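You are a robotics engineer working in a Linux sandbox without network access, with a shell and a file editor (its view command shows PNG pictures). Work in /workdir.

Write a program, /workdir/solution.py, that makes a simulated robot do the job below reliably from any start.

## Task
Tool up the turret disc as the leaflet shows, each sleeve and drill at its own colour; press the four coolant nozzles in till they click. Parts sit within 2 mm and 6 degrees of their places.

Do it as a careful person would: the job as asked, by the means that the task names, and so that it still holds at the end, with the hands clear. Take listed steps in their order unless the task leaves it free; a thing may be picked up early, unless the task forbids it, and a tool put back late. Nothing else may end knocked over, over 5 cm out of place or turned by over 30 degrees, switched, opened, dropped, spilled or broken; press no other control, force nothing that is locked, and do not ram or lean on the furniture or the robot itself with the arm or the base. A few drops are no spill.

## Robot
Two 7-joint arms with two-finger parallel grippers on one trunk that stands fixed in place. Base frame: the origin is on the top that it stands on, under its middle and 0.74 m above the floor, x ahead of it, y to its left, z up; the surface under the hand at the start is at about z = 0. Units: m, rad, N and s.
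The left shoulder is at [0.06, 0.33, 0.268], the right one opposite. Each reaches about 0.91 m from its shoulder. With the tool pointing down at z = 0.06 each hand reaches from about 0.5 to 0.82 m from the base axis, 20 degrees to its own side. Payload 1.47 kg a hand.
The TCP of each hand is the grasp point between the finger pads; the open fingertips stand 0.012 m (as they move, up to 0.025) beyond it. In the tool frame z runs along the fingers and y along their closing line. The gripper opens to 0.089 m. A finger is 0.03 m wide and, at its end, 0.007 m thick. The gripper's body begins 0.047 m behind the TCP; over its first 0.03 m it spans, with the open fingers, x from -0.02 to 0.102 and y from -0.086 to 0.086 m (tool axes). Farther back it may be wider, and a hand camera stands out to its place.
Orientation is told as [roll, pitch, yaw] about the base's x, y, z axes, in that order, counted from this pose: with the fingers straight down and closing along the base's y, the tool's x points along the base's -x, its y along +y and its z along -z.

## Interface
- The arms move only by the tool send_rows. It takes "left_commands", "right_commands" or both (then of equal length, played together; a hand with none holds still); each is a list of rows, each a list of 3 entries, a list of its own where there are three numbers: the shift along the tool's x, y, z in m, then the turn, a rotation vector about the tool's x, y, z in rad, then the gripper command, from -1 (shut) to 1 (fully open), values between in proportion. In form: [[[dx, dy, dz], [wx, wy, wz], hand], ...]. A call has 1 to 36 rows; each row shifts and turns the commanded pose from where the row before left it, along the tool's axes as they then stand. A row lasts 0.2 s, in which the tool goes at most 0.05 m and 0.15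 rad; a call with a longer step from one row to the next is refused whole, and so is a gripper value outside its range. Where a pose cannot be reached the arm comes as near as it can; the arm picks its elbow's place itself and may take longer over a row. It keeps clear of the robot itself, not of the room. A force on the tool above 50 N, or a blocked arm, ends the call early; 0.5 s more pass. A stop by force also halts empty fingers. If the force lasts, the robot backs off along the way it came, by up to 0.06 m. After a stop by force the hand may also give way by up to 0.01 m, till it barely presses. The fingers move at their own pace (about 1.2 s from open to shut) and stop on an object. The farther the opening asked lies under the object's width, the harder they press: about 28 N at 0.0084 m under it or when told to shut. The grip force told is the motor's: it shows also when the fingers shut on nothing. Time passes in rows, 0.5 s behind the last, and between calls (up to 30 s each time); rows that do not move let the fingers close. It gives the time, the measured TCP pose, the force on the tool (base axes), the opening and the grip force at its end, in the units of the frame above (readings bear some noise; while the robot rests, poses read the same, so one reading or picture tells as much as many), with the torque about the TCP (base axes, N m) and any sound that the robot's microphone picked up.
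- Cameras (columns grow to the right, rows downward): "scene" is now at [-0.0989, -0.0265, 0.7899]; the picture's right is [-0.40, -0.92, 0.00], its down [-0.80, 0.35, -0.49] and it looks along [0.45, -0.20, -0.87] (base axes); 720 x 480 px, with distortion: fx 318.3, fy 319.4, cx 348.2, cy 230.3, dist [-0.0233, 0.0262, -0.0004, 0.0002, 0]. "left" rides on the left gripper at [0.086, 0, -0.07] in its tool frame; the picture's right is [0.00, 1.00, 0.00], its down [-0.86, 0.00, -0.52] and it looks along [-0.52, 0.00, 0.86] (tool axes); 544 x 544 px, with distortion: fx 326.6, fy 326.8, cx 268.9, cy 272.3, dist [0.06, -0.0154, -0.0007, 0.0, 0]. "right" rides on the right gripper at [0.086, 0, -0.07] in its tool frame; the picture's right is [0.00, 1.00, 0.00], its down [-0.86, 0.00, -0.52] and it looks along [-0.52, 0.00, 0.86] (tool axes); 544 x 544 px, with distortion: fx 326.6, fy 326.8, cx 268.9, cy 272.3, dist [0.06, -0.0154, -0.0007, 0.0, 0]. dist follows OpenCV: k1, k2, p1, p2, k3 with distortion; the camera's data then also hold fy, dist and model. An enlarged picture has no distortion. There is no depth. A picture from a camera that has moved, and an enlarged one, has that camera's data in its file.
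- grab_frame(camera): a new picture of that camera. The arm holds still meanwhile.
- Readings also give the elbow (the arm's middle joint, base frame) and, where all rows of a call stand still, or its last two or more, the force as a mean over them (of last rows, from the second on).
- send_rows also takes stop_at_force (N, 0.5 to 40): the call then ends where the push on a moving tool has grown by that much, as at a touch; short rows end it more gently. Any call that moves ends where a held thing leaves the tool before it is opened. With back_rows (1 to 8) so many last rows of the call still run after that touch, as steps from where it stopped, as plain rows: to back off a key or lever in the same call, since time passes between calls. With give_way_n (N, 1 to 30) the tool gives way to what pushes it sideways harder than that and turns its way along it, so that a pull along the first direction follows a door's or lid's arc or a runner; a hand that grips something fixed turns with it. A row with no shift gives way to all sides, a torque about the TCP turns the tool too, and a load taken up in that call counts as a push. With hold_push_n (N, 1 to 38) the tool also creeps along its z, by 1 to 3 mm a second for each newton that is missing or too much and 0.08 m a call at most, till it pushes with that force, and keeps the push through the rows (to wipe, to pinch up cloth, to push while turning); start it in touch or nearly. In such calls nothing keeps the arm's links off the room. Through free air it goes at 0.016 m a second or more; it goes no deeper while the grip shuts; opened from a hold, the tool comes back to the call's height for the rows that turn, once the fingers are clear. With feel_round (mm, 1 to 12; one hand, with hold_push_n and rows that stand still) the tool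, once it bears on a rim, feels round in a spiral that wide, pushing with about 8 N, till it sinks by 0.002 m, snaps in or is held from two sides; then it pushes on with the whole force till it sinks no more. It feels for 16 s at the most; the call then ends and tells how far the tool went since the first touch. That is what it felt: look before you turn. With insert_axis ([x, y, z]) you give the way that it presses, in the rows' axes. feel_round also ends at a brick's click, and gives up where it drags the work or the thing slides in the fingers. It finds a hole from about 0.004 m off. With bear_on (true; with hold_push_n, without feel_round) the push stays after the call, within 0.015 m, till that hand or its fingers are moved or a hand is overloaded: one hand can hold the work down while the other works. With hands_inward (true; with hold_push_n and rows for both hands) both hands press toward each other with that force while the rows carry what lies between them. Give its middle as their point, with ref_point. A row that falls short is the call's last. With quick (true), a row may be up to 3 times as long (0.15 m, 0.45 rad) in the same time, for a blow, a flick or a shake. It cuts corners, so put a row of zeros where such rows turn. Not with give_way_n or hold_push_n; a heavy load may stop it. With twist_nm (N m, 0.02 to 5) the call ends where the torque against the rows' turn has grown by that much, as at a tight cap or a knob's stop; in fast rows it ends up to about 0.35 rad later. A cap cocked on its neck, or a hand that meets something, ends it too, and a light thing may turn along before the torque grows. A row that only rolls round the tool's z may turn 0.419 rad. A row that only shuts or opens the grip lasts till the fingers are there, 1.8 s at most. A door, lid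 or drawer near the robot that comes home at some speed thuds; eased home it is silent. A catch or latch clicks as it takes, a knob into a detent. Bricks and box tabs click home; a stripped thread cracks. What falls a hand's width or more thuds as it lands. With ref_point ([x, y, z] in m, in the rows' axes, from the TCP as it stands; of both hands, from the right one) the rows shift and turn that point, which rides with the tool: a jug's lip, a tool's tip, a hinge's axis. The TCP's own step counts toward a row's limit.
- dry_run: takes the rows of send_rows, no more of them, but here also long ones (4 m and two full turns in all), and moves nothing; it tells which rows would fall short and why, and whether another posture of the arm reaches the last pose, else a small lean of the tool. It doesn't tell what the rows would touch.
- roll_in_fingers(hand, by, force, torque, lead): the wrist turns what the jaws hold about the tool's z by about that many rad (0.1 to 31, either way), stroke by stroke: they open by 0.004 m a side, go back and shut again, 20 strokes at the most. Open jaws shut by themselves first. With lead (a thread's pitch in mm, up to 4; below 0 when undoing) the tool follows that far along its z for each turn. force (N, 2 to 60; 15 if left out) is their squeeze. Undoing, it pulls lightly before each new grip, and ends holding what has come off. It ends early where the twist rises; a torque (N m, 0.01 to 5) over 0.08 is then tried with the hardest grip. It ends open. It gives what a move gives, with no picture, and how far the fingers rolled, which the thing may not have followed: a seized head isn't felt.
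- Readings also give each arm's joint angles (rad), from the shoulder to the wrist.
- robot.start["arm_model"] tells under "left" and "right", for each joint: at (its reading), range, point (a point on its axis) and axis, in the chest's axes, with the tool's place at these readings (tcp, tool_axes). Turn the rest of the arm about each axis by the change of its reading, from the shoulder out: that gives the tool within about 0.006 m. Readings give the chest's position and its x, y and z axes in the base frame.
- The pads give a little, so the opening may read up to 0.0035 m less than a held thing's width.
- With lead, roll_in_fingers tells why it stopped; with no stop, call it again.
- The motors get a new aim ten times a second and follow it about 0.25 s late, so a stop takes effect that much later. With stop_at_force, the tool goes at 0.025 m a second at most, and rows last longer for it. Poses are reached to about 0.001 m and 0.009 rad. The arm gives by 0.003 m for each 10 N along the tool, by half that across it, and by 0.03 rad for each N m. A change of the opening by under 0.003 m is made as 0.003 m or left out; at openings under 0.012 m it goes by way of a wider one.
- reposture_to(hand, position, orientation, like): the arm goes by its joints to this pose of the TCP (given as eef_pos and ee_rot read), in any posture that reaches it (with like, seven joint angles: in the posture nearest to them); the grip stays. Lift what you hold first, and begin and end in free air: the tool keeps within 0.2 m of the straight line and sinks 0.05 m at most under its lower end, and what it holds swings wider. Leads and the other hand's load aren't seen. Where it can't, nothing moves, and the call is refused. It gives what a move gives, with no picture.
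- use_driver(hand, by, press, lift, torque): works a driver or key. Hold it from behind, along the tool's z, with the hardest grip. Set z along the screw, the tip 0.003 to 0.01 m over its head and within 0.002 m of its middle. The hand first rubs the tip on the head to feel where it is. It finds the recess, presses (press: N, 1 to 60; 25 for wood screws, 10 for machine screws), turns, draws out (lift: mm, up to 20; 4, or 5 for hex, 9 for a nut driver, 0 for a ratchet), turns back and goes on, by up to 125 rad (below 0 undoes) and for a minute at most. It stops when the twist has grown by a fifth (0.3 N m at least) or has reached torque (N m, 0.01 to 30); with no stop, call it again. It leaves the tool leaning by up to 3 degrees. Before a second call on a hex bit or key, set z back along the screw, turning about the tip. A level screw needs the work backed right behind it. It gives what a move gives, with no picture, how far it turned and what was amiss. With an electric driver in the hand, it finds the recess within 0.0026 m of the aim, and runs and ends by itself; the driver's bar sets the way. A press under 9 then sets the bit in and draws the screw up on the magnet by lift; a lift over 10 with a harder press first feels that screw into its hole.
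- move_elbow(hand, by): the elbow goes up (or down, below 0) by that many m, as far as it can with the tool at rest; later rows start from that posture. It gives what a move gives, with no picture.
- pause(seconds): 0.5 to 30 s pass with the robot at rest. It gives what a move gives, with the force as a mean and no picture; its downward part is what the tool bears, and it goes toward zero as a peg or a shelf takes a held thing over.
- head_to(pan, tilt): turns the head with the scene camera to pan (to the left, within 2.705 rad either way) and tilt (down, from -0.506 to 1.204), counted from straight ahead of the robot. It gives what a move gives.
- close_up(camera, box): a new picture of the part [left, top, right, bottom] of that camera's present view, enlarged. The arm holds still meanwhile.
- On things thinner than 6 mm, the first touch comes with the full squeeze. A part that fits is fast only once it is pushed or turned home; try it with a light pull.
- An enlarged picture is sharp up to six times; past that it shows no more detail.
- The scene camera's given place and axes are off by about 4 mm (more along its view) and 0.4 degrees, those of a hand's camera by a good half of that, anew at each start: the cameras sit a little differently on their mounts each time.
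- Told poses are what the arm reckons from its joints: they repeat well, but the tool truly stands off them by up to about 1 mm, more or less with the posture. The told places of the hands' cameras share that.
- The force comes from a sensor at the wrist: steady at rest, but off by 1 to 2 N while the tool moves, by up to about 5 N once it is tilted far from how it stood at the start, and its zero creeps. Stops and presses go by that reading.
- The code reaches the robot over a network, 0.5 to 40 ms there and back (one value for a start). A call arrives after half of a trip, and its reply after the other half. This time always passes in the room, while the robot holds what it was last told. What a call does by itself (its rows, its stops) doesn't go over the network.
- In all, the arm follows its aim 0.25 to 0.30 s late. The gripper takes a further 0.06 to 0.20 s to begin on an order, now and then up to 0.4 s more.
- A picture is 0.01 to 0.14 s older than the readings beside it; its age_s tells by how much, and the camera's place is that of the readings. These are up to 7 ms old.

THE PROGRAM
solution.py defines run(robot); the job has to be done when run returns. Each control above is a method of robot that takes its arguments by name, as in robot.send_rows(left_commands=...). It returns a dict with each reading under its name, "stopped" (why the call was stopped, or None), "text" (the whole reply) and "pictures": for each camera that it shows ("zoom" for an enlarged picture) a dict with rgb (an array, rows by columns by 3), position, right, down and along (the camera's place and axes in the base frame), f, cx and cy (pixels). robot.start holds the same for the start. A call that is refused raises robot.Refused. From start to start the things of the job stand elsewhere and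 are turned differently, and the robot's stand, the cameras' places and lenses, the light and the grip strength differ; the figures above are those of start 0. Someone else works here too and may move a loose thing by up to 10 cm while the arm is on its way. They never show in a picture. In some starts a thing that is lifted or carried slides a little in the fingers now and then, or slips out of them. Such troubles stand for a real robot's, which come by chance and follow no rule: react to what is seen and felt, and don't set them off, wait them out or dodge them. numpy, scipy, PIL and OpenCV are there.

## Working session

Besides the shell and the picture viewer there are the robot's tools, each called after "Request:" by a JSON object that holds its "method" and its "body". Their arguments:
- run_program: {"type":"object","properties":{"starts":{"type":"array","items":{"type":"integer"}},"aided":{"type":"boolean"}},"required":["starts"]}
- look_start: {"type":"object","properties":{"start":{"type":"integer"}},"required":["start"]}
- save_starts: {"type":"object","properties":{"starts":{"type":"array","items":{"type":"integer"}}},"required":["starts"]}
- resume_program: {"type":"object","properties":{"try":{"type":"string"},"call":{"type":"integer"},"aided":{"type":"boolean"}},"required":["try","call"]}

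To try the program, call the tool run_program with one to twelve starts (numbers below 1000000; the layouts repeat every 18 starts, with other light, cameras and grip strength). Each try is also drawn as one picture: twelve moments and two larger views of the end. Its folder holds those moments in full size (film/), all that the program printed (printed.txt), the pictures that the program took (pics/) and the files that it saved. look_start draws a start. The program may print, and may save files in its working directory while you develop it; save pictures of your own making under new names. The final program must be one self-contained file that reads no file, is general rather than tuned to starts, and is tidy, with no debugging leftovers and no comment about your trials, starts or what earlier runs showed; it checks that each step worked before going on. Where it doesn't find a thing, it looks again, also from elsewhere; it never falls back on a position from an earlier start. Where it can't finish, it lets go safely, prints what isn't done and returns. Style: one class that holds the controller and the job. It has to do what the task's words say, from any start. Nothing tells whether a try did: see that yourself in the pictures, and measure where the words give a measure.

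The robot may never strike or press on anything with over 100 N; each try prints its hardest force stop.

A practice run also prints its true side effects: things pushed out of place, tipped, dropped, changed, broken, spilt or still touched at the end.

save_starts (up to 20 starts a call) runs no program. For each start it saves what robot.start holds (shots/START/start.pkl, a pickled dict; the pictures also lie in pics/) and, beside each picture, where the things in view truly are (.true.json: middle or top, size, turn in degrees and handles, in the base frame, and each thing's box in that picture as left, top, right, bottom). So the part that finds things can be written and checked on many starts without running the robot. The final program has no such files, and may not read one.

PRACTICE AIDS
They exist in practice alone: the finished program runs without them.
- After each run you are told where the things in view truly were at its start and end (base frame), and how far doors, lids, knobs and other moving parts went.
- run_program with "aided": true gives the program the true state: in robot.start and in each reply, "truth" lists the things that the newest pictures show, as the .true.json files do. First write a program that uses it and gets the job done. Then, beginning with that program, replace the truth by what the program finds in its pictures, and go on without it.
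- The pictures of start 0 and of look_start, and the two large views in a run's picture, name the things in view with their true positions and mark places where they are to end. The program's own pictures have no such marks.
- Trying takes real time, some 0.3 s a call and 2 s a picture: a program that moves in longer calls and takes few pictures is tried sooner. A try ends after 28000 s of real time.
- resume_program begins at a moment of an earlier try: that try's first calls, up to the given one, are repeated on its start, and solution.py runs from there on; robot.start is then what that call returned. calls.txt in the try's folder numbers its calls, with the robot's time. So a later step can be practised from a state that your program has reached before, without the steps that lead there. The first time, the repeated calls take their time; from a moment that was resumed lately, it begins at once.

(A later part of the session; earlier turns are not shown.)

```bash
cd /workdir && ls && wc -l job.py dev.py && cat build
```

```text
RESUME
__pycache__
base.py
build
cal0.npy
d_look.py
dev.py
ed.py
finder.py
finder_b.py
geo.py
job.py
job_v1.py
job_v2.py
job_v3.py
job_v4.py
lg
m2.py
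m3.py
m_disc.py
m_disc2.py
m_disc3.py
m_grip.py
m_noz.py
m_parts.py
m_rings.py
m_sl.py
mont.py
pics
runs
shots
show.py
smoke.py
solution.py
st_held.py
start0
t_noz.py
t_opt.py
t_survey.py
tail_x.py
v
 1567 job.py
   86 dev.py
 1653 total
#!/bin/bash
cd /workdir
if [ "$1" = final ]; then cp job.py solution.py; else cat job.py dev.py $1 > solution.py; fi
python3 -m py_compile solution.py
```

```bash
cd /workdir && sed -n 1,420p job.py
```

```text
"""Tools up the turret disc as the leaflet shows.

The hand cameras find the disc, the carriers and the racks by colour, and measure them by
fitting their edges.  Each part is then picked, measured in the fingers, set into its
hole under a force guard, and looked at once more where it sits.
"""
import itertools
from types import SimpleNamespace as Record

import cv2
import numpy as np
from numpy.linalg import inv as inverse
from scipy.optimize import least_squares, linear_sum_assignment
from scipy.spatial import ConvexHull
from scipy.spatial.transform import Rotation

PI = np.pi
HANDS = ("left", "right")
OPEN = 0.089
DOWN = np.diag([-1.0, 1.0, -1.0])
MOVES_PER_PART = 14

# The leaflet: stations count anticlockwise from the arrow.
HOLDER_STATIONS = {"stopper": 5, "gold holder": 7, "silver holder": 3, "black holder": 1}
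COLOUR_STATIONS = {"red": 2, "yellow": 8, "blue": 4, "green": 6}

# The kit, in metres.
DISC_TOP, HUB_TOP, STATION_CIRCLE, NOZZLE_CIRCLE = 0.070, 0.078, 0.092, 0.053
CARRIER_TOP, RACK_TOP, BLOCK_TOP = 0.040, 0.028, 0.034
CARRIER_SLOTS = (-0.093, -0.031, 0.031, 0.093)
RACK_SLOTS = (-0.084, -0.028, 0.028, 0.084)
SLEEVE_ROW, NOZZLE_ROW = -0.024, 0.026
BORE_FLOOR, BORE_TOP, FLANGE = 0.012, 0.036, 0.010
DRILL_FOOT, DRILL_BAND = 0.008, (0.038, 0.048)
DRILLS = {"green": (0.007, 0.110), "red": (0.005, 0.082), "yellow": (0.008, 0.092), "blue": (0.006, 0.102)}
SLEEVES = ("blue", "green", "red", "yellow")
CARRIERS = {"gold carrier": ("boring holder", "gold holder", "boring holder", "silver holder"),
            "orange carrier": ("boring holder", "black holder", "boring holder", "stopper")}
RACKS = ("rack", "block", *CARRIERS)
BIT_ENDS = {"black holder": 0.052, "gold holder": 0.056, "silver holder": 0.060}
PAINT = {"table": (160, 160, 150), "steel": (150, 148, 145), "hub": (80, 82, 84), "hole": (35, 35, 33),
         "carrier": (52, 72, 102), "wood": (165, 122, 68), "paper": (175, 170, 160), "print": (95, 92, 86),
         "red": (180, 55, 50), "yellow": (205, 160, 40), "blue": (52, 85, 160), "green": (52, 130, 75),
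         "boring holder": (95, 93, 92), "black holder": (55, 54, 54), "gold holder": (215, 175, 55),
         "silver holder": (195, 190, 185), "stopper": (210, 90, 38)}


class Trouble(Exception):
    """Something went amiss that another try may mend."""


class Lost(Exception):
    """The job cannot be finished."""


# ---------------------------------------------------------------- geometry

def frame(position=(0, 0, 0), axes=np.eye(3)):
    pose = np.eye(4)
    pose[:3, :3], pose[:3, 3] = axes, position
    return pose


def nudge(step):
    """The pose of a shift and a rotation vector."""
    return frame(step[:3], Rotation.from_rotvec(step[3:]).as_matrix())


def step_of(pose):
    return np.r_[pose[:3, 3], Rotation.from_matrix(pose[:3, :3]).as_rotvec()]


def upright(x=0.0, y=0.0, z=0.0, yaw=0.0):
    return nudge([x, y, z, 0, 0, yaw])


def raised(pose, height):
    return upright(z=height) @ pose


def backed(tool, length):
    return tool @ upright(z=-length)


def tool_axes(yaw, tilt, roll=0.0):
    return Rotation.from_euler("yxz", [tilt, roll, yaw]).as_matrix() @ DOWN


def moved(pose, points):
    return np.asarray(points) @ pose[:3, :3].T + pose[:3, 3]


def moved_edges(pose, edges):
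    return np.c_[moved(pose, edges[:, :3]), edges[:, 3:] @ pose[:3, :3].T]


def yaw_of(pose):
    return np.arctan2(-pose[0, 1], pose[1, 1])


def wrapped(angle):
    return (angle + PI) % (2 * PI) - PI


def polygon(radius, count, centre=(0, 0)):
    angles = (np.arange(count) + 0.5) * 2 * PI / count
    return np.c_[np.cos(angles), np.sin(angles)] * radius + centre


def rectangle(x0, x1, y0, y1):
    return np.array([(x0, y0), (x1, y0), (x1, y1), (x0, y1)])


def level(outline, z):
    return np.c_[outline, np.full(len(outline), z)]


def prism(outline, z0, z1):
    return np.vstack([level(outline, z0), level(outline, z1)])


def line_edge(a, b, pitch=0.0015):
    """Points along an edge, each with its direction."""
    a, b = np.array(a, float), np.array(b, float)
    length = np.linalg.norm(b - a)
    count = max(1, int(length / pitch))
    points = a + (b - a) * ((np.arange(count) + 0.5) / count)[:, None]
    return np.c_[points, np.tile((b - a) / length, (count, 1))]


def loop_edge(outline, z, pitch=0.0015):
    corners = level(outline, z)
    return np.vstack([line_edge(a, b, pitch) for a, b in zip(corners, np.roll(corners, -1, 0))])


def ring_edge(radius, z, centre=(0, 0), pitch=0.0015):
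    unit = polygon(1.0, max(16, int(2 * PI * radius / pitch)))
    return np.c_[level(unit * radius + centre, z), level(unit[:, ::-1] * (-1, 1), 0)]


def ring_edges(*rings, pitch=0.0015):
    return [ring_edge(radius, z, pitch=pitch) for radius, z in rings]


def hole_edge(radius, z, centre=(0, 0), chamfer=0.0012):
    return np.vstack([ring_edge(radius + chamfer, z, centre), ring_edge(radius, z - chamfer, centre)])


def make_shape(solids=(), edges=(), turned=(), **facts):
    """A body of convex solids and of turned sections (radius and height at either end)."""
    solids = list(solids) + [np.vstack([level(polygon(r0, 16), z0), level(polygon(r1, 16), z1)])
                             for r0, z0, r1, z1 in turned]
    planes = [np.unique(ConvexHull(solid).equations.round(6), axis=0) for solid in solids]
    edges = np.vstack(edges) if len(edges) else np.zeros((1, 6))
    return Record(solids=solids, corners=np.vstack(solids), planes=planes, turned=turned, edges=edges,
                  points=np.vstack([*solids, edges[::4, :3]]), middle=(edges.min(0) + edges.max(0))[:3] / 2, **facts)


def station_pose(number, circle=STATION_CIRCLE, z=DISC_TOP):
    return upright(yaw=(number - 1) * PI / 4) @ upright(circle, 0, z)


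def part_shapes():
    """The parts, each with its origin where it rests on its axis and with x outward.

    stem and top: how far it reaches under and over the origin; sunk: how deep it goes into
    its seat; width: where it is gripped; tips: the height of the fingertips on it; hold: the
    length that they then cover; keyed: whether its turn matters.
    """
    body = np.array([(-0.02, -0.023), (0.018, -0.023), (0.026, -0.015), (0.026, 0.015), (0.018, 0.023),
                     (-0.02, 0.023)])
    shank = (0.01, -0.034, 0.01, 0)
    shapes = {
        "nozzle": make_shape(
            turned=[(0.004, -0.007, 0.004, 0), (0.0075, 0, 0.0075, 0.013), (0.0056, 0.014, 0.0022, 0.026)],
            edges=ring_edges((0.004, -0.0062), (0.0075, 0.0003), (0.0075, 0.0129), (0.0065, 0.014), (0.0022, 0.026),
                             (0.0012, 0.026), pitch=0.001),
            stem=0.007, top=0.026, sunk=0.007, width=0.015, tips=0.002, hold=0.011, keyed=False),
        "stopper": make_shape(
            turned=[(0.01, -0.022, 0.01, 0), (0.017, 0, 0.017, 0.0125), (0.017, 0.0125, 0.0155, 0.014)],
            edges=ring_edges((0.01, -0.0205), (0.017, 0.0004), (0.017, 0.0125), (0.0155, 0.014)),
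            stem=0.022, top=0.014, sunk=0.022, width=0.034, tips=0.002, hold=0.011, keyed=False),
        "boring holder": make_shape(
            solids=[prism(body, 0, BORE_FLOOR)], turned=[shank, (0.0195, BORE_FLOOR, 0.0195, BORE_TOP)],
            edges=[loop_edge(body, 0.0002), loop_edge(body, BORE_FLOOR - 0.0001), hole_edge(0.01275, BORE_TOP)]
            + ring_edges((0.01, -0.033), (0.0195, BORE_TOP - 0.0005), (0.019, BORE_TOP)),
            stem=0.034, top=BORE_TOP, sunk=0.034, width=0.039, tips=0.015, hold=0.021, keyed=True)}
    for name, end in BIT_ENDS.items():
        shapes[name] = make_shape(
            solids=[prism(body, 0, 0.024), prism(rectangle(0.026, end, -0.009, 0.009), 0.003, 0.02)], turned=[shank],
            edges=[loop_edge(body, 0.0003), loop_edge(body, 0.0238), ring_edge(0.01, -0.033)]
            + [line_edge((*corner, 0), (*corner, 0.024)) for corner in body]
            + [ring_edge(radius, 0.0257, (x, 0)) for x in (-0.006, 0.012) for radius in (0.0045, 0.0022)],
            stem=0.034, top=0.0257, sunk=0.034, width=0.046, tips=0.004, hold=0.02, keyed=True)
    for colour, (radius, length) in DRILLS.items():
        shapes[colour + " sleeve"] = make_shape(
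            turned=[(0.0125, -0.021, 0.0125, 0), (0.017, 0, 0.017, FLANGE)],
            edges=ring_edges((0.0125, -0.02), (0.017, 0.0004), (0.017, FLANGE - 0.0005), (0.0165, FLANGE))
            + [hole_edge(radius + 0.00025, FLANGE)],
            stem=0.021, top=FLANGE, sunk=0.021, width=0.034, tips=0.0015, hold=0.008, keyed=False)
        shapes[colour + " drill"] = make_shape(
            solids=[prism(polygon(radius, 12), 0.05, length)], turned=[(radius, 0, radius, 0.05)],
            edges=ring_edges(*[(radius, z) for z in (0.0008, *DRILL_BAND)], pitch=0.0005),
            stem=0.0, top=length, sunk=BORE_TOP + FLANGE - BORE_FLOOR, width=2 * radius, tips=length - 0.034,
            hold=0.032, keyed=False)
    return shapes


def fixture_shapes():
    def slab(half_x, half_y, top):
        outline = rectangle(-half_x, half_x, -half_y, half_y)
        return make_shape([prism(outline, 0, top)], [loop_edge(outline, top, 0.002)], top=top, half=(half_x, half_y))

    rim, hub = polygon(0.12 / np.cos(PI / 8), 8), polygon(0.0714 / np.cos(PI / 8), 8)
    edges = [loop_edge(rim, DISC_TOP, 0.003), loop_edge(hub, DISC_TOP, 0.002), loop_edge(hub, HUB_TOP - 0.0012, 0.002),
             loop_edge(0.983 * hub, HUB_TOP, 0.002)]
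    edges += [hole_edge(0.0102, DISC_TOP, station_pose(n)[:2, 3]) for n in range(1, 9)]
    for number in COLOUR_STATIONS.values():
        centre = station_pose(number, NOZZLE_CIRCLE)[:2, 3]
        edges += [ring_edge(0.013, HUB_TOP, centre), hole_edge(0.0042, HUB_TOP, centre)]
    stand = [(x, y, z) for x in (-0.21, 0.21) for y, z in ((-0.097, 0), (0.097, 0), (0.053, 0.265), (0.058, 0.265))]
    shapes = {name: slab(0.04, 0.13, CARRIER_TOP) for name in CARRIERS}
    shapes.update(
        disc=make_shape([prism(rim, 0, DISC_TOP), prism(hub, DISC_TOP, HUB_TOP - 0.0013)], edges, top=HUB_TOP, half=(0.1, 0.1)),
        rack=slab(0.05, 0.115, RACK_TOP), block=slab(0.035, 0.115, BLOCK_TOP), leaflet=make_shape([np.array(stand)]))
    return shapes


def fingertip(opening):
    """How far the fingertips stand beyond the TCP; they swing on links."""
    return np.sqrt(0.055 ** 2 - (opening / 2 - 0.009) ** 2) - 0.030


def gripper_boxes(opening):
    """The gripper as boxes (x0, x1, y0, y1, z0, z1) in the tool frame."""
    tip, pad = fingertip(opening), opening / 2
    finger = [(-0.015, 0.015, pad, pad + 0.007, tip - 0.012, tip),
              (-0.0155, 0.0155, pad, pad + 0.013, tip - 0.040, tip - 0.012),
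              (-0.015, 0.015, pad - 0.003, pad + 0.022, tip - 0.055, tip - 0.040),
              (-0.010, 0.010, pad - 0.005, pad + 0.043, tip - 0.090, tip - 0.055)]
    return finger + [(x0, x1, -y1, -y0, z0, z1) for x0, x1, y0, y1, z0, z1 in finger] + [
        (-0.028, 0.028, -0.051, 0.051, -0.08, -0.045), (-0.056, 0.04, -0.051, 0.051, -0.19, -0.08),
        (-0.055, 0.055, -0.055, 0.055, -0.29, -0.19), (0.072, 0.12, -0.02, 0.02, -0.11, -0.058)]


def box_planes(box):
    return np.c_[np.repeat(np.eye(3), 2, 0) * np.tile([-1, 1], 3)[:, None], np.array(box) * np.tile([1, -1], 3)]


def box_points(box, pitch):
    spans = [np.linspace(a, b, int(np.ceil((b - a) / pitch)) + 1) for a, b in np.reshape(box, (3, 2))]
    return np.array(list(itertools.product(*spans)))


def colour_features(rgb):
    """Brightness and two colour differences in logarithms, so that a cast is only an offset."""
    logs = np.log(np.asarray(rgb, np.float32) + 12)
    return (logs @ np.array([[0.2, 1, 0.5], [0.2, -1, 0.5], [0.2, 0, -1]])).astype(np.float32)


def sample(image, uv):
    uv = np.asarray(uv, np.float32)
    flat = uv.reshape(-1, uv.shape[-2], 2)
    values = cv2.remap(image, flat[..., 0], flat[..., 1], cv2.INTER_LINEAR, borderMode=cv2.BORDER_REPLICATE)
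    return values.reshape(*uv.shape[:-1], -1)


def contrast(image, scale):
    """The products of the gradients (xx, xy, yy) at a scale in pixels."""
    smooth = cv2.GaussianBlur(image, (0, 0), 0.7 * scale)
    dx, dy = (cv2.Sobel(smooth, -1, *order) * scale / 8 for order in ((1, 0), (0, 1)))
    return np.dstack([(dx * dx).sum(2), (dx * dy).sum(2), (dy * dy).sum(2)])


def edginess(products, normal):
    """How clearly such products show an edge with that normal, from 0 to 1."""
    xx, xy, yy = np.moveaxis(products, -1, 0)
    across = xx * normal[..., 0] ** 2 + 2 * xy * normal[..., 0] * normal[..., 1] + yy * normal[..., 1] ** 2
    across, along = np.sqrt(np.abs(across)), np.sqrt(np.abs(xx + yy - across))
    return np.maximum(across - 1.5 * along, 0) / (across + 5)


def project(view, points):
    local = moved(inverse(view.eye), points)
    return local[..., :2] / np.maximum(local[..., 2:], 1e-3) * view.f + view.centre


class TurretJob:
    """The controller of both arms and the job they do."""

    def __init__(self, robot):
        self.robot = robot
        self.readings = dict(robot.start)
        self.shapes = {**part_shapes(), **fixture_shapes()}
        self.fixtures, self.parts, self.free_spots = {}, [], []
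        self.table = Record(name="table", pose=np.eye(4))
        self.todo = self.steps()
        self.held = self.in_hand = None
        self.hand = "right"
        self.opening = {hand: OPEN for hand in HANDS}
        self.aim = {hand: self.tool(hand) for hand in HANDS}
        self.calibrated = set()
        self.clicked = False
        self.mount, self.shoulder = {}, {}
        chest = frame(robot.start["chest position"], np.transpose(robot.start["chest axes"]))
        for hand in HANDS:
            picture = robot.start["pictures"][hand]
            axes = Rotation.from_matrix(np.transpose([picture[k] for k in ("right", "down", "along")])).as_matrix()
            self.mount[hand] = inverse(self.tool(hand)) @ frame(picture["position"], axes)
            self.shoulder[hand] = moved(chest, robot.start["arm_model"][hand]["point"][0])
        self.lens = {hand: robot.start["pictures"][hand] for hand in HANDS}
        column = make_shape(turned=[(0.07, 0, 0.055, 0.35)])
        self.columns = [Record(shape=column, pose=upright(*place[:2]))
                        for place in (chest[:3, 3], *self.shoulder.values())]

    def note(self, *words):
        pass

    # ------------------------------------------------------------ moving

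    def tool(self, hand=None):
        hand = hand or self.hand
        axes = Rotation.from_euler("xyz", self.readings[hand + "_ee_rot"]).as_matrix() @ DOWN
        return frame(self.readings[hand + "_eef_pos"], axes)

    def force(self):
        return np.array(self.readings[self.hand + "_force"])

    def width(self):
        return self.readings[self.hand + "_gripper_width"]

    def rows_through(self, poses):
        grip = float(2 * self.opening[self.hand] / OPEN - 1)
        poses = [self.aim[self.hand], *poses]
        steps = [step_of(inverse(a) @ b).tolist() for a, b in zip(poses, poses[1:])]
        return {self.hand + "_commands": [[step[:3], step[3:], grip] for step in steps]}

    def send(self, poses, loaded=False, **options):
        """Plays rows through the poses and keeps track of the commanded pose; gives why they ended early."""
        for first in range(0, len(poses), 36):
            chunk = poses[first:first + 36]
            self.readings = self.robot.send_rows(**self.rows_through(chunk), **options)
            stopped = self.readings["stopped"] or ("out of reach" if "out of reach" in self.readings["text"] else None)
            miss = step_of(inverse(chunk[-1]) @ self.tool())
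            miss[:3] *= 1 if stopped or np.linalg.norm(miss[:3]) > 0.0015 else 0.5
            miss[3:] *= 1 if np.linalg.norm(miss[3:]) > 0.03 else 0.1
            self.aim[self.hand] = chunk[-1] if loaded and not stopped else chunk[-1] @ nudge(miss)
            self.clicked |= "snap" in str(self.readings.get("heard")) or "click" in str(self.readings.get("heard"))
            if stopped:
                return stopped
        return None

    def stay(self, rows=1, **options):
        return self.send([self.aim[self.hand]] * rows, **options)

    @staticmethod
    def straight(start, goal, pitch=0.03):
        turn = step_of(inverse(start) @ goal)[3:]
        shift = goal[:3, 3] - start[:3, 3]
        count = int(max(np.linalg.norm(shift) / pitch, np.linalg.norm(turn) / 0.1)) + 1
        return [frame(start[:3, 3] + shift * share, start[:3, :3] @ Rotation.from_rotvec(turn * share).as_matrix())
                for share in np.arange(1, count + 1) / count]

    def follow(self, poses):
        stopped = self.send(poses + poses[-1:])
        self.check_hold(stopped)
        if stopped:
            raise Trouble(f"a move ended early ({stopped})")

    def shift_to(self, goal, pitch=0.03):
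        self.follow(self.straight(self.aim[self.hand], goal, pitch))

    def set_opening(self, opening):
        self.opening[self.hand] = float(np.clip(opening, 0, OPEN))
        self.stay()

    def polar(self, pose, hand=None):
        """Bearing and distance from the shoulder, height, twist from that bearing, tilt and roll."""
        x, y = pose[:2, 3] - self.shoulder[hand or self.hand][:2]
        bearing = np.arctan2(y, x)
        return np.array([bearing, np.hypot(x, y), pose[2, 3], (yaw_of(pose) - bearing) % (2 * PI),
                         np.arctan2(pose[2, 0], -pose[2, 2]), np.arcsin(np.clip(pose[2, 1], -1, 1))])

    def polar_now(self):
        place = self.polar(self.aim[self.hand])
        wrist = self.readings[self.hand + "_joint angles"][6]
        twist = PI - wrist if self.hand == "right" else PI + wrist
        place[3] = twist + wrapped(place[3] - twist)
        return place

    def from_polar(self, place):
        bearing, distance, z, twist, tilt, roll = place
        x, y = self.shoulder[self.hand][:2] + distance * np.array([np.cos(bearing), np.sin(bearing)])
        return frame((x, y, z), tool_axes(bearing + twist, tilt, roll))

    def sweep(self, places):
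        poses = []
        for a, b in zip(places, places[1:]):
            change = np.asarray(b) - a
            length = np.linalg.norm(change[:3] * (max(a[1], b[1]), 1, 1))
            turn = np.hypot(abs(change[0] + change[3]) + 0.5 * abs(change[4]), np.hypot(*change[4:]))
            count = int(max(length / 0.04, turn / 0.14)) + 1
            poses += [self.from_polar(a + change * (i + 1) / count) for i in range(count)]
        return poses

    def in_reach(self, poses, keep=()):
        """Asks the robot whether it could pass these poses, thinned out but for those to keep."""
        spread = np.linspace(0, len(poses) - 1, min(len(poses), 35 - len(keep))).round().astype(int)
        rows = self.rows_through(poses[i] for i in sorted({*spread, *keep, len(poses) - 1}))
        try:
            text = self.robot.dry_run(**rows)["text"]
        except self.robot.Refused:
            return False
        if "fall short" in text:
            self.note(text)
        return "fall short" not in text

    def stretch(self, pose, hand=None):
        """About how far the wrist is from the shoulder."""
        arm = moved(pose, (0, 0, -0.247)) - self.shoulder[hand or self.hand]
```

```bash
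cd /workdir && sed -n 420,830p job.py
```

```text
        arm = moved(pose, (0, 0, -0.247)) - self.shoulder[hand or self.hand]
        along = arm @ pose[:3, 2]
        return np.hypot(along, np.linalg.norm(arm - along * pose[:3, 2]) - 0.076)

    @staticmethod
    def slack(part, in_hand):
        """How far a part may yet slide down in the fingers."""
        tips = moved(inverse(in_hand), (0, 0, fingertip(part.shape.width)))[2]
        return max(part.shape.tips + part.shape.hold - tips, 0.002)

    def outline(self, opening, part=None, in_hand=None):
        """Points all over the gripper and the part in it, also where that may slide to, in the tool frame."""
        points = [box_points(box, 0.008 if box[5] > -0.035 else 0.02) for box in gripper_boxes(opening)]
        if part:
            body = part.shape.points
            points += [moved(in_hand, body), moved(in_hand, body - (0, 0, self.slack(part, in_hand)))]
        return np.vstack(points)

    def clearance(self, poses, points, without=()):
        """The least gap between those points, carried through the poses, and all that stands about."""
        cloud = np.vstack([moved(pose, points) for pose in poses])
        least = min(cloud[:, 2].min(), 0.03)
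        for thing in [*self.fixtures.values(), *self.parts, *self.columns]:
            if thing is self.held or thing.pose is None or any(thing is other for other in without):
                continue
            corners = moved(thing.pose, thing.shape.corners)
            near = cloud[((cloud > corners.min(0) - least) & (cloud < corners.max(0) + least)).all(1)]
            if len(near):
                local = moved(inverse(thing.pose), near)
                least = min([least] + [(local @ p[:, :3].T + p[:, 3]).max(1).min() for p in thing.shape.planes])
            if least < -0.005:
                break
        return least

    def routes(self, start, goal, points, without=()):
        """Clear ways between two polar places, lowest first."""
        ends = min(self.clearance([self.from_polar(place)], points, without) for place in (start, goal))
        need = min(0.018, 0.8 * ends)
        low = max(start[2], goal[2])
        for rise, pull in itertools.product((0, 0.03, 0.06, 0.1, 0.15, 0.22), (False, True)):
            over = [np.r_[place[:2], low + rise, place[3:]] for place in (start, goal)]
            if pull:
                for place in over:
                    place[1] = np.clip(place[1], 0.27, 0.55)
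            poses = self.sweep([start, *over, goal])
            if max(map(self.stretch, poses)) < 0.648 and self.clearance(poses, points, without) >= need:
                yield poses

    def try_travel(self, goal):
        points = self.outline(self.width(), self.held, self.in_hand)
        for poses in itertools.islice(self.routes(self.polar_now(), self.polar(goal), points), 4):
            if self.in_reach(poses):
                self.follow(poses + [goal])
                return True
        return False

    def travel(self, goal):
        if not self.try_travel(goal):
            raise Trouble("there is no clear way")

    def rise(self):
        """Lifts the hand over everything on the table."""
        start = self.polar_now()
        if start[2] < 0.33:
            top = np.r_[start[0], np.clip(start[1], 0.27, 0.55), 0.35, start[3:]]
            self.follow(self.sweep([start, start + (0, 0, 0.02, 0, 0, 0), top]))

    def park(self):
        """Takes the hand aside, with the elbow up."""
        self.rise()
        start = self.polar_now()
        aside = np.array([1.3 if self.hand == "left" else -1.3, 0.33, 0.38, np.clip(start[3], 1, 2 * PI - 1), 0, 0])
        self.follow(self.sweep([start, aside]))
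        self.readings = self.robot.move_elbow(hand=self.hand, by=0.3)
        self.aim[self.hand] = self.tool()

    def hands(self):
        return sorted(HANDS, key=lambda hand: hand != self.hand)

    def switch(self, hand):
        """Makes this the working hand, with the other one out of its way."""
        if hand != self.hand:
            self.park()
            self.hand = hand

    def use(self, hand):
        self.switch(hand)
        if hand not in self.calibrated:
            self.calibrate()

    # ------------------------------------------------------------ seeing

    def look(self, points=None):
        """A picture of the whole view, or enlarged round these points."""
        lens, tool = self.lens[self.hand], self.tool()
        size = lens["rgb"].shape[0]
        view = Record(eye=tool @ self.mount[self.hand], f=lens["f"], centre=np.array([lens["cx"], lens["cy"]]),
                      tool=tool, opening=self.width())
        box = [0, 0, size, size]
        if points is not None:
            uv = np.clip(project(view, points), 0, size)
            side = int(np.clip(np.ptp(uv, axis=0).max(), size / 5, size))
            left, top = np.clip((uv.min(0) + uv.max(0) - side) / 2, 0, size - side).astype(int)
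            box = [int(left), int(top), int(left) + side, int(top) + side]
        picture = self.robot.close_up(camera=self.hand, box=box)["pictures"]["zoom"]
        view.f, view.centre = picture["f"], np.array([picture["cx"], picture["cy"]])
        view.rgb = picture["rgb"].astype(np.float32)
        view.image = cv2.GaussianBlur(view.rgb, (0, 0), 0.7) * (120 / max(np.percentile(view.rgb, 75), 20))
        return view

    @staticmethod
    def around(pose, half, z0=0.0, z1=0.0):
        return moved(pose, prism(polygon(half, 8), z0, z1))

    def unhidden(self, view, points, things=None):
        """Which points lie in the picture with nothing before them, of these things or of all that is known."""
        uv = project(view, points)
        seen = ((uv > 6) & (uv < len(view.rgb) - 7)).all(1)
        blinds = [(view.tool, [box_planes(box) for box in gripper_boxes(view.opening)[:-1]], 0.0015)]
        blinds += [(thing.pose, thing.shape.planes, -0.0002)
                   for thing in things or [*self.fixtures.values(), *self.parts] if thing.pose is not None]
        for pose, solids, margin in blinds:
            eye, local = moved(inverse(pose), view.eye[:3, 3]), moved(inverse(pose), points)
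            nearly = 1 - 0.002 / np.linalg.norm(local - eye, axis=1)
            for planes in solids:
                outside = planes[:, :3] @ eye + planes[:, 3] - margin
                rate = (local - eye) @ planes[:, :3].T
                cross = -outside / np.where(np.abs(rate) < 1e-9, 1e-9, rate)
                enter = np.where(rate < 0, cross, 0).max(1)
                leave = np.minimum(np.where(rate >= 0, cross, 1).min(1), nearly)
                seen &= enter >= leave
        return seen

    def edges_in(self, view, things, blinds=None):
        """The edges and the sides of turned sections that this view shows of the things."""
        found = []
        for thing in things:
            eye = moved(inverse(thing.pose), view.eye[:3, 3])
            edges = [thing.shape.edges]
            for r0, z0, r1, z1 in thing.shape.turned:
                share = (r0 + (r1 - r0) * (eye[2] - z0) / (z1 - z0)) / max(np.hypot(*eye[:2]), 1e-6)
                for sign in (-1, 1) if abs(share) < 0.9 else ():
                    angle = np.arctan2(eye[1], eye[0]) + sign * np.arccos(share)
                    out = np.array([np.cos(angle), np.sin(angle)])
                    edges.append(line_edge((*out * r0, z0), (*out * r1, z1)))
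            found.append(moved_edges(thing.pose, np.vstack(edges)))
        edges = np.vstack(found)
        return edges[self.unhidden(view, edges[:, :3], blinds)]

    @staticmethod
    def linearise(view, edges, pivot):
        """Where the edges lie in the picture, their normals, and how they move with a nudge about the pivot."""
        uv = project(view, edges[:, :3])
        along = project(view, edges[:, :3] + 1e-4 * edges[:, 3:]) - uv
        normal = along[:, ::-1] * (1, -1) / np.linalg.norm(along, axis=1, keepdims=True)
        local = moved(inverse(pivot), edges[:, :3])
        slopes = [(project(view, moved(pivot @ nudge(step), local)) - uv) / 1e-5 for step in 1e-5 * np.eye(6)]
        return uv, normal, np.stack(slopes, -1)

    def scan(self, sights, pivot, span):
        """The nudge within the span that lays the edges on most contrast in their views, from coarse to fine."""
        best, span = np.zeros(6), np.array(span, float)
        while True:
            pose = pivot @ nudge(best)
            lines = [self.linearise(view, moved_edges(pose @ inverse(pivot), edges[::len(edges) // 350 + 1]), pose)
                     for view, edges in sights]
            pixels = span * np.max([np.sqrt((slopes ** 2).sum(1).mean(0)) for _, _, slopes in lines], 0)
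            scale = 1.0
            while np.prod(2 * np.round(pixels / scale) + 1) > 5000:
                scale *= 1.2
            counts = np.round(pixels / scale).astype(int)
            pitch = span / np.maximum(counts, 1)
            steps = np.array(list(itertools.product(*[range(-n, n + 1) for n in counts]))) * pitch
            score = sum(edginess(sample(contrast(view.image, scale), uv + np.einsum("nij,kj->kni", slopes, steps)),
                                 normal).mean(1) for (view, _), (uv, normal, slopes) in zip(sights, lines))
            best = step_of(nudge(best) @ nudge(steps[score.argmax()]))
            if scale == 1.0:
                return best
            span = np.where(counts > 0, np.minimum(1.6 * pitch, 0.7 * span), span)

    @staticmethod
    def offsets(view, uv, normal, window):
        """For each edge point, how far along its normal the picture has an edge, and whether it has one."""
        steps = np.arange(-window - 1, window + 1.01, 0.5)
        line = uv[:, None] + normal[:, None] * steps[:, None]
        aside = normal[:, None, ::-1] * (1, -1)
        profile = sum(sample(view.image, line + shift * aside) for shift in (-1.5, 0, 1.5)) / 3
        change = np.linalg.norm(profile[:, 2:] - profile[:, :-2], axis=2)
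        before, here, after = change[:, :-2], change[:, 1:-1], change[:, 2:]
        peaks = np.where((here >= before) & (here > after), here, 0)
        index = np.arange(len(uv)), peaks.argmax(1)
        between = 0.5 * (before - after)[index] / np.minimum((before - 2 * here + after)[index], -1e-6)
        return steps[2:-2][index[1]] + 0.5 * np.clip(between, -1, 1), peaks[index] > 3.5

    def fit(self, views, things, pivot, span, doubt):
        """Moves the things as one onto their edges in the views; gives the share of edges that agree.

        span is how far to search, doubt how far each of the six freedoms is likely to be off,
        both about the pivot.
        """
        total = np.zeros(6)
        for window in (None, 3.0, 2.0, 1.5, 1.5):
            sights = [(view, edges) for view in views if len(edges := self.edges_in(view, things)) >= 25]
            if not sights:
                return 0.0
            if window is None:
                step = self.scan(sights, pivot, span)
            else:
                rows = []
                for view, edges in sights:
                    uv, normal, slopes = self.linearise(view, edges, pivot)
                    rows.append((*self.offsets(view, uv, normal, window), np.einsum("ni,nij->nj", normal, slopes)))
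                offset, found, rates = map(np.concatenate, zip(*rows))
                step, stiff = np.zeros(6), 1 / np.square(doubt)
                for _ in range(5):
                    weighted = rates.T * found / (1 + ((offset - rates @ step) / (0.3 * window)) ** 2)
                    step = np.linalg.solve(weighted @ rates + np.diag(stiff), weighted @ offset - stiff * total)
            change = pivot @ nudge(step) @ inverse(pivot)
            for thing in things:
                thing.pose = change @ thing.pose
            total, pivot = total + step, pivot @ nudge(step)
        agree = float((found & (np.abs(offset - rates @ step) < 1.0)).mean())
        self.note("fit", things[0].name, len(offset), round(agree, 2), np.round(total * 1000, 2))
        return agree

    def group(self, fixture):
        return [fixture] + [part for part in self.parts if part.on is fixture]

    def fit_or_keep(self, view, things, pivot, span, doubt, enough):
        before = [thing.pose for thing in things]
        if self.fit([view], things, pivot, span, doubt) >= enough:
            return True
        for thing, pose in zip(things, before):
            thing.pose = pose
        return False

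    def relocate(self, fixture, pose):
        change = pose @ inverse(fixture.pose)
        for thing in self.group(fixture):
            thing.pose = change @ thing.pose

    def measure(self, view, fixture, local, span=0.004, enough=0.35):
        """Measures a fixture with all that is on it, best at a place given in its own frame."""
        turn = 0.002 if fixture.name == "disc" and span < 0.01 else min(0.12, 8 * span)
        yaw = yaw_of(fixture.pose @ local)
        good = self.fit_or_keep(view, self.group(fixture), fixture.pose @ local, (span, span, 0, 0, 0, turn),
                                (2 * span, 2 * span, 0.001, 0.002, 0.002, turn), enough)
        at = fixture.pose @ local
        self.relocate(fixture, upright(*at[:3, 3], yaw if turn < 0.01 else yaw_of(at)) @ inverse(local))
        return good

    # ------------------------------------------------------------ finding the things

    @staticmethod
    def pattern(name, pitch):
        """How a fixture looks from above, and the height at which to compare it."""
        half, z = {"disc": ((0.1, 0.1), HUB_TOP), "rack": ((0.07, 0.135), 0.032),
                   "block": ((0.065, 0.145), BLOCK_TOP)}.get(name, ((0.06, 0.15), 0.052))
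        x, y = np.meshgrid(*[np.arange(-round(h / pitch), round(h / pitch) + 1) * pitch for h in half])
        image = np.full((*x.shape, 3), PAINT["steel" if name == "disc" else "table"], np.float32)

        def spot(centre, radius, paint):
            image[np.hypot(x - centre[0], y - centre[1]) < radius] = PAINT[paint]

        if name == "disc":
            spot((0, 0), 0.073, "hub")
            for number in range(1, 9):
                spot(station_pose(number)[:2, 3], 0.01, "hole")
            for colour, number in COLOUR_STATIONS.items():
                spot(station_pose(number, NOZZLE_CIRCLE)[:2, 3], 0.013, colour)
        elif name in CARRIERS:
            image[(abs(x) < 0.04) & (abs(y) < 0.13)] = PAINT["carrier"]
            for slot, kind in zip(CARRIER_SLOTS, CARRIERS[name]):
                spot((0, slot), 0.017 if kind == "stopper" else 0.024, kind)
        else:
            image[(abs(x) < (0.05 if name == "rack" else 0.035)) & (abs(y) < 0.115)] = PAINT["wood"]
            for slot, colour in zip(RACK_SLOTS, SLEEVES):
                if name == "rack":
                    spot((SLEEVE_ROW, slot), 0.017, colour)
                else:
                    spot((0, slot), 0.007, "print")
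        return cv2.GaussianBlur(colour_features(image), (0, 0), 1.0), z

    def spot_fixture(self, view, name, near=None):
        """The best match of a fixture's colours in a wide view, anywhere or near a pose: its likeness and pose."""
        pitch = 0.006
        pattern, z = self.pattern(name, pitch)
        features = cv2.GaussianBlur(colour_features(view.rgb), (0, 0), 2.0)
        features -= np.median(features, axis=(0, 1))
        if near is None:
            middle = view.eye[:3, 3] + view.eye[:3, 2] * (z - view.eye[2, 3]) / view.eye[2, 2]
            halves, yaws = (0.54, 0.54), np.arange(0, 2 * PI, PI / 30)
        else:
            middle = np.r_[near[:2, 3], z]
            halves, yaws = (0.2, 0.28), yaw_of(near) + np.arange(-10, 11) * PI / 30
        grid = np.stack(np.meshgrid(*[np.arange(-half, half, pitch) for half in halves], [0.0]), -1)[:, :, 0]
        best = (-1.0, None)
        for yaw in yaws:
            plane = upright(*middle, yaw)
            uv = project(view, moved(plane, grid)).astype(np.float32)
            above = cv2.remap(features, uv[..., 0], uv[..., 1], cv2.INTER_LINEAR)
            above += np.random.default_rng(0).normal(0, 0.04, above.shape).astype(np.float32)
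            _, likeness, _, (column, line) = cv2.minMaxLoc(cv2.matchTemplate(above, pattern, cv2.TM_CCOEFF_NORMED))
            if likeness > best[0]:
                x, y, _ = moved(plane, grid[line + pattern.shape[0] // 2, column + pattern.shape[1] // 2])
                best = (likeness, upright(x, y, 0, yaw))
        return best

    def spot_leaflet(self, views):
        """The leaflet's pose, from its eight drawings; it faces the robot from behind the disc."""
        across, up = (g.ravel() for g in np.meshgrid(np.linspace(-0.2, 0.2, 33), np.linspace(0.03, 0.85, 19)))
        inked = np.hypot((across % 0.102 - 0.051) / 0.046, np.minimum(abs(up - 0.2), abs(up - 0.64)) / 0.135) < 1
        ink = inked * np.where((across > 0) & (up < 0.4) | (across < -0.1) & (up > 0.4), 1.0, 0.55)
        face = np.c_[across, -0.094 + 0.15 * up, 0.262 * up]
        shades = [cv2.GaussianBlur(colour_features(view.rgb)[..., 0], (0, 0), 3.0) for view in views]

        def likeness(poses):
            cloud = np.array([moved(pose, face) for pose in poses])
            scores = []
            for view, shade in zip(views, shades):
                uv = project(view, cloud)
                seen = ((uv > 0) & (uv < len(shade))).all(2) & (uv[..., 1] < 0.6 * len(shade))
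                count = np.maximum(seen.sum(1, keepdims=True), 1)
                a, b = ((v - (v * seen).sum(1, keepdims=True) / count) * seen for v in (-sample(shade, uv)[..., 0], ink))
                scores.append((a * b).sum(1) / np.sqrt((a * a).sum(1) * (b * b).sum(1) + 1e-6) * seen.mean(1) ** 0.5)
            return np.max(scores, 0)

        best = self.fixtures["disc"].pose @ upright(-0.26, 0, 0, PI / 2)
        for shift, turn, count in ((0.18, 0.5, 9), (0.02, 0.06, 4)):
            shifts = np.linspace(-shift, shift, 2 * count + 1)
            poses = [best @ upright(x, y, 0, yaw) for x in shifts for y in shifts[2:-2] for yaw in np.linspace(-turn, turn, 9)]
            scores = likeness(poses)
            best = poses[scores.argmax()]
        return scores.max(), best

    def stock(self, name, pose):
        """Enters a fixture with the parts that it holds."""
        fixture = self.fixtures[name] = Record(name=name, shape=self.shapes[name], pose=pose, inspected=False)
        slots = []
        if name in CARRIERS:
            slots = [(kind, upright(0, y, CARRIER_TOP)) for kind, y in zip(CARRIERS[name], CARRIER_SLOTS)]
        elif name == "rack":
            slots = [("nozzle", upright(NOZZLE_ROW, y, RACK_TOP)) for y in RACK_SLOTS]
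            slots += [(colour + " sleeve", upright(SLEEVE_ROW, y, RACK_TOP)) for colour, y in zip(SLEEVES, RACK_SLOTS)]
        elif name == "block":
            slots = [("green drill", upright(0, y, DRILL_FOOT)) for y in RACK_SLOTS]
        self.parts += [Record(name=kind, shape=self.shapes[kind], pose=pose @ slot, on=fixture, home=fixture, slot=slot,
                              last=None, failed=[]) for kind, slot in slots]

    def find_free_spots(self, views):
        """Places where the views show bare table all round, the nearest to the disc first."""
        patch = np.vstack([level(polygon(radius, int(radius * 1500) + 1), 0) for radius in np.arange(0, 0.085, 0.004)])
        disc, spots = self.fixtures["disc"].pose, []
        grid = [moved(disc, (x, y, 0)) for x, y in itertools.product(np.arange(-0.6, 0.61, 0.04), repeat=2)]
        for view in views:
            features = cv2.GaussianBlur(colour_features(view.rgb), (0, 0), 1.5)
            marks = np.abs(features - cv2.GaussianBlur(features, (0, 0), 4.0)).max(2, keepdims=True)
            table = np.median(features, axis=(0, 1))
            for spot in grid:
                uv = project(view, spot + patch)[None]
                if (uv.min() > 0 and uv.max() < len(marks) and sample(marks, uv).max() < 0.035
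                        and np.abs(sample(features, uv) - table).mean((0, 1)).max() < 0.15):
                    spots.append(spot)
        for spot in sorted(spots, key=lambda spot: np.linalg.norm(spot - disc[:3, 3])):
            handy = any(0.3 < self.polar(frame(spot), hand)[1] < 0.56 for hand in HANDS)
            if handy and all(np.linalg.norm(spot - other) > 0.1 for other in self.free_spots):
                self.free_spots.append(spot)

    def survey_views(self):
        """Wide views from above: first where the hands work, then farther round."""
        stops = [("left", -0.6, 0.42), ("right", -0.9, 0.42), ("right", -0.1, 0.42), ("right", 0.7, 0.42),
                 ("right", 0.5, 0.25), ("right", -0.4, 0.25), ("right", 0.2, 0.52), ("left", -1.0, 0.3),
                 ("left", 0.1, 0.42), ("left", 0.9, 0.42)]
        for hand, bearing, distance in stops:
            self.switch(hand)
            self.rise()
            self.follow(self.sweep([self.polar_now(), np.array([bearing, distance, 0.46, PI / 2, 0.2, 0])]))
            yield self.look()

    def survey(self):
        names = ["disc", *RACKS]
        best, views = {name: (0.0, None) for name in names}, []
        for view in self.survey_views():
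            views.append(view)
            for name in names:
                found = self.spot_fixture(view, name)
                self.note("spot", name, round(found[0], 2), np.round(step_of(found[1]), 3)[[0, 1, 5]])
                best[name] = max(best[name], found, key=lambda match: match[0])
            if len(views) >= 4 and min(likeness for likeness, _ in best.values()) > 0.7:
                break
        missing = [name for name in names if best[name][0] < 0.55]
        if missing:
            raise Lost("these were not found: " + ", ".join(missing))
        for name in names:
            self.stock(name, best[name][1])
        likeness, pose = self.spot_leaflet(views)
        self.note("leaflet", likeness, np.round(step_of(pose), 3))
        if likeness > 0.3:
            self.stock("leaflet", pose)
        self.find_free_spots(views)
        self.note("free", np.round(self.free_spots, 2).tolist())
        self.switch(min(HANDS, key=lambda hand: self.polar(best["disc"][1], hand)[1]))

    def view_from(self, point, distance, yaw):
        """Brings the camera to face a point, with that yaw of the tool; gives whether that could be had."""
        axes = tool_axes(yaw, 0)
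        goal = frame(point - axes @ moved(self.mount[self.hand], (0, -0.1 * distance, distance)), axes)
        place = self.polar(goal)
        return (0.25 < place[3] < 2 * PI - 0.25 and place[1] > 0.18 and self.stretch(goal) < 0.635
                and self.clearance([goal], self.outline(self.width(), self.held, self.in_hand)) > 0.02
                and self.try_travel(goal))
```

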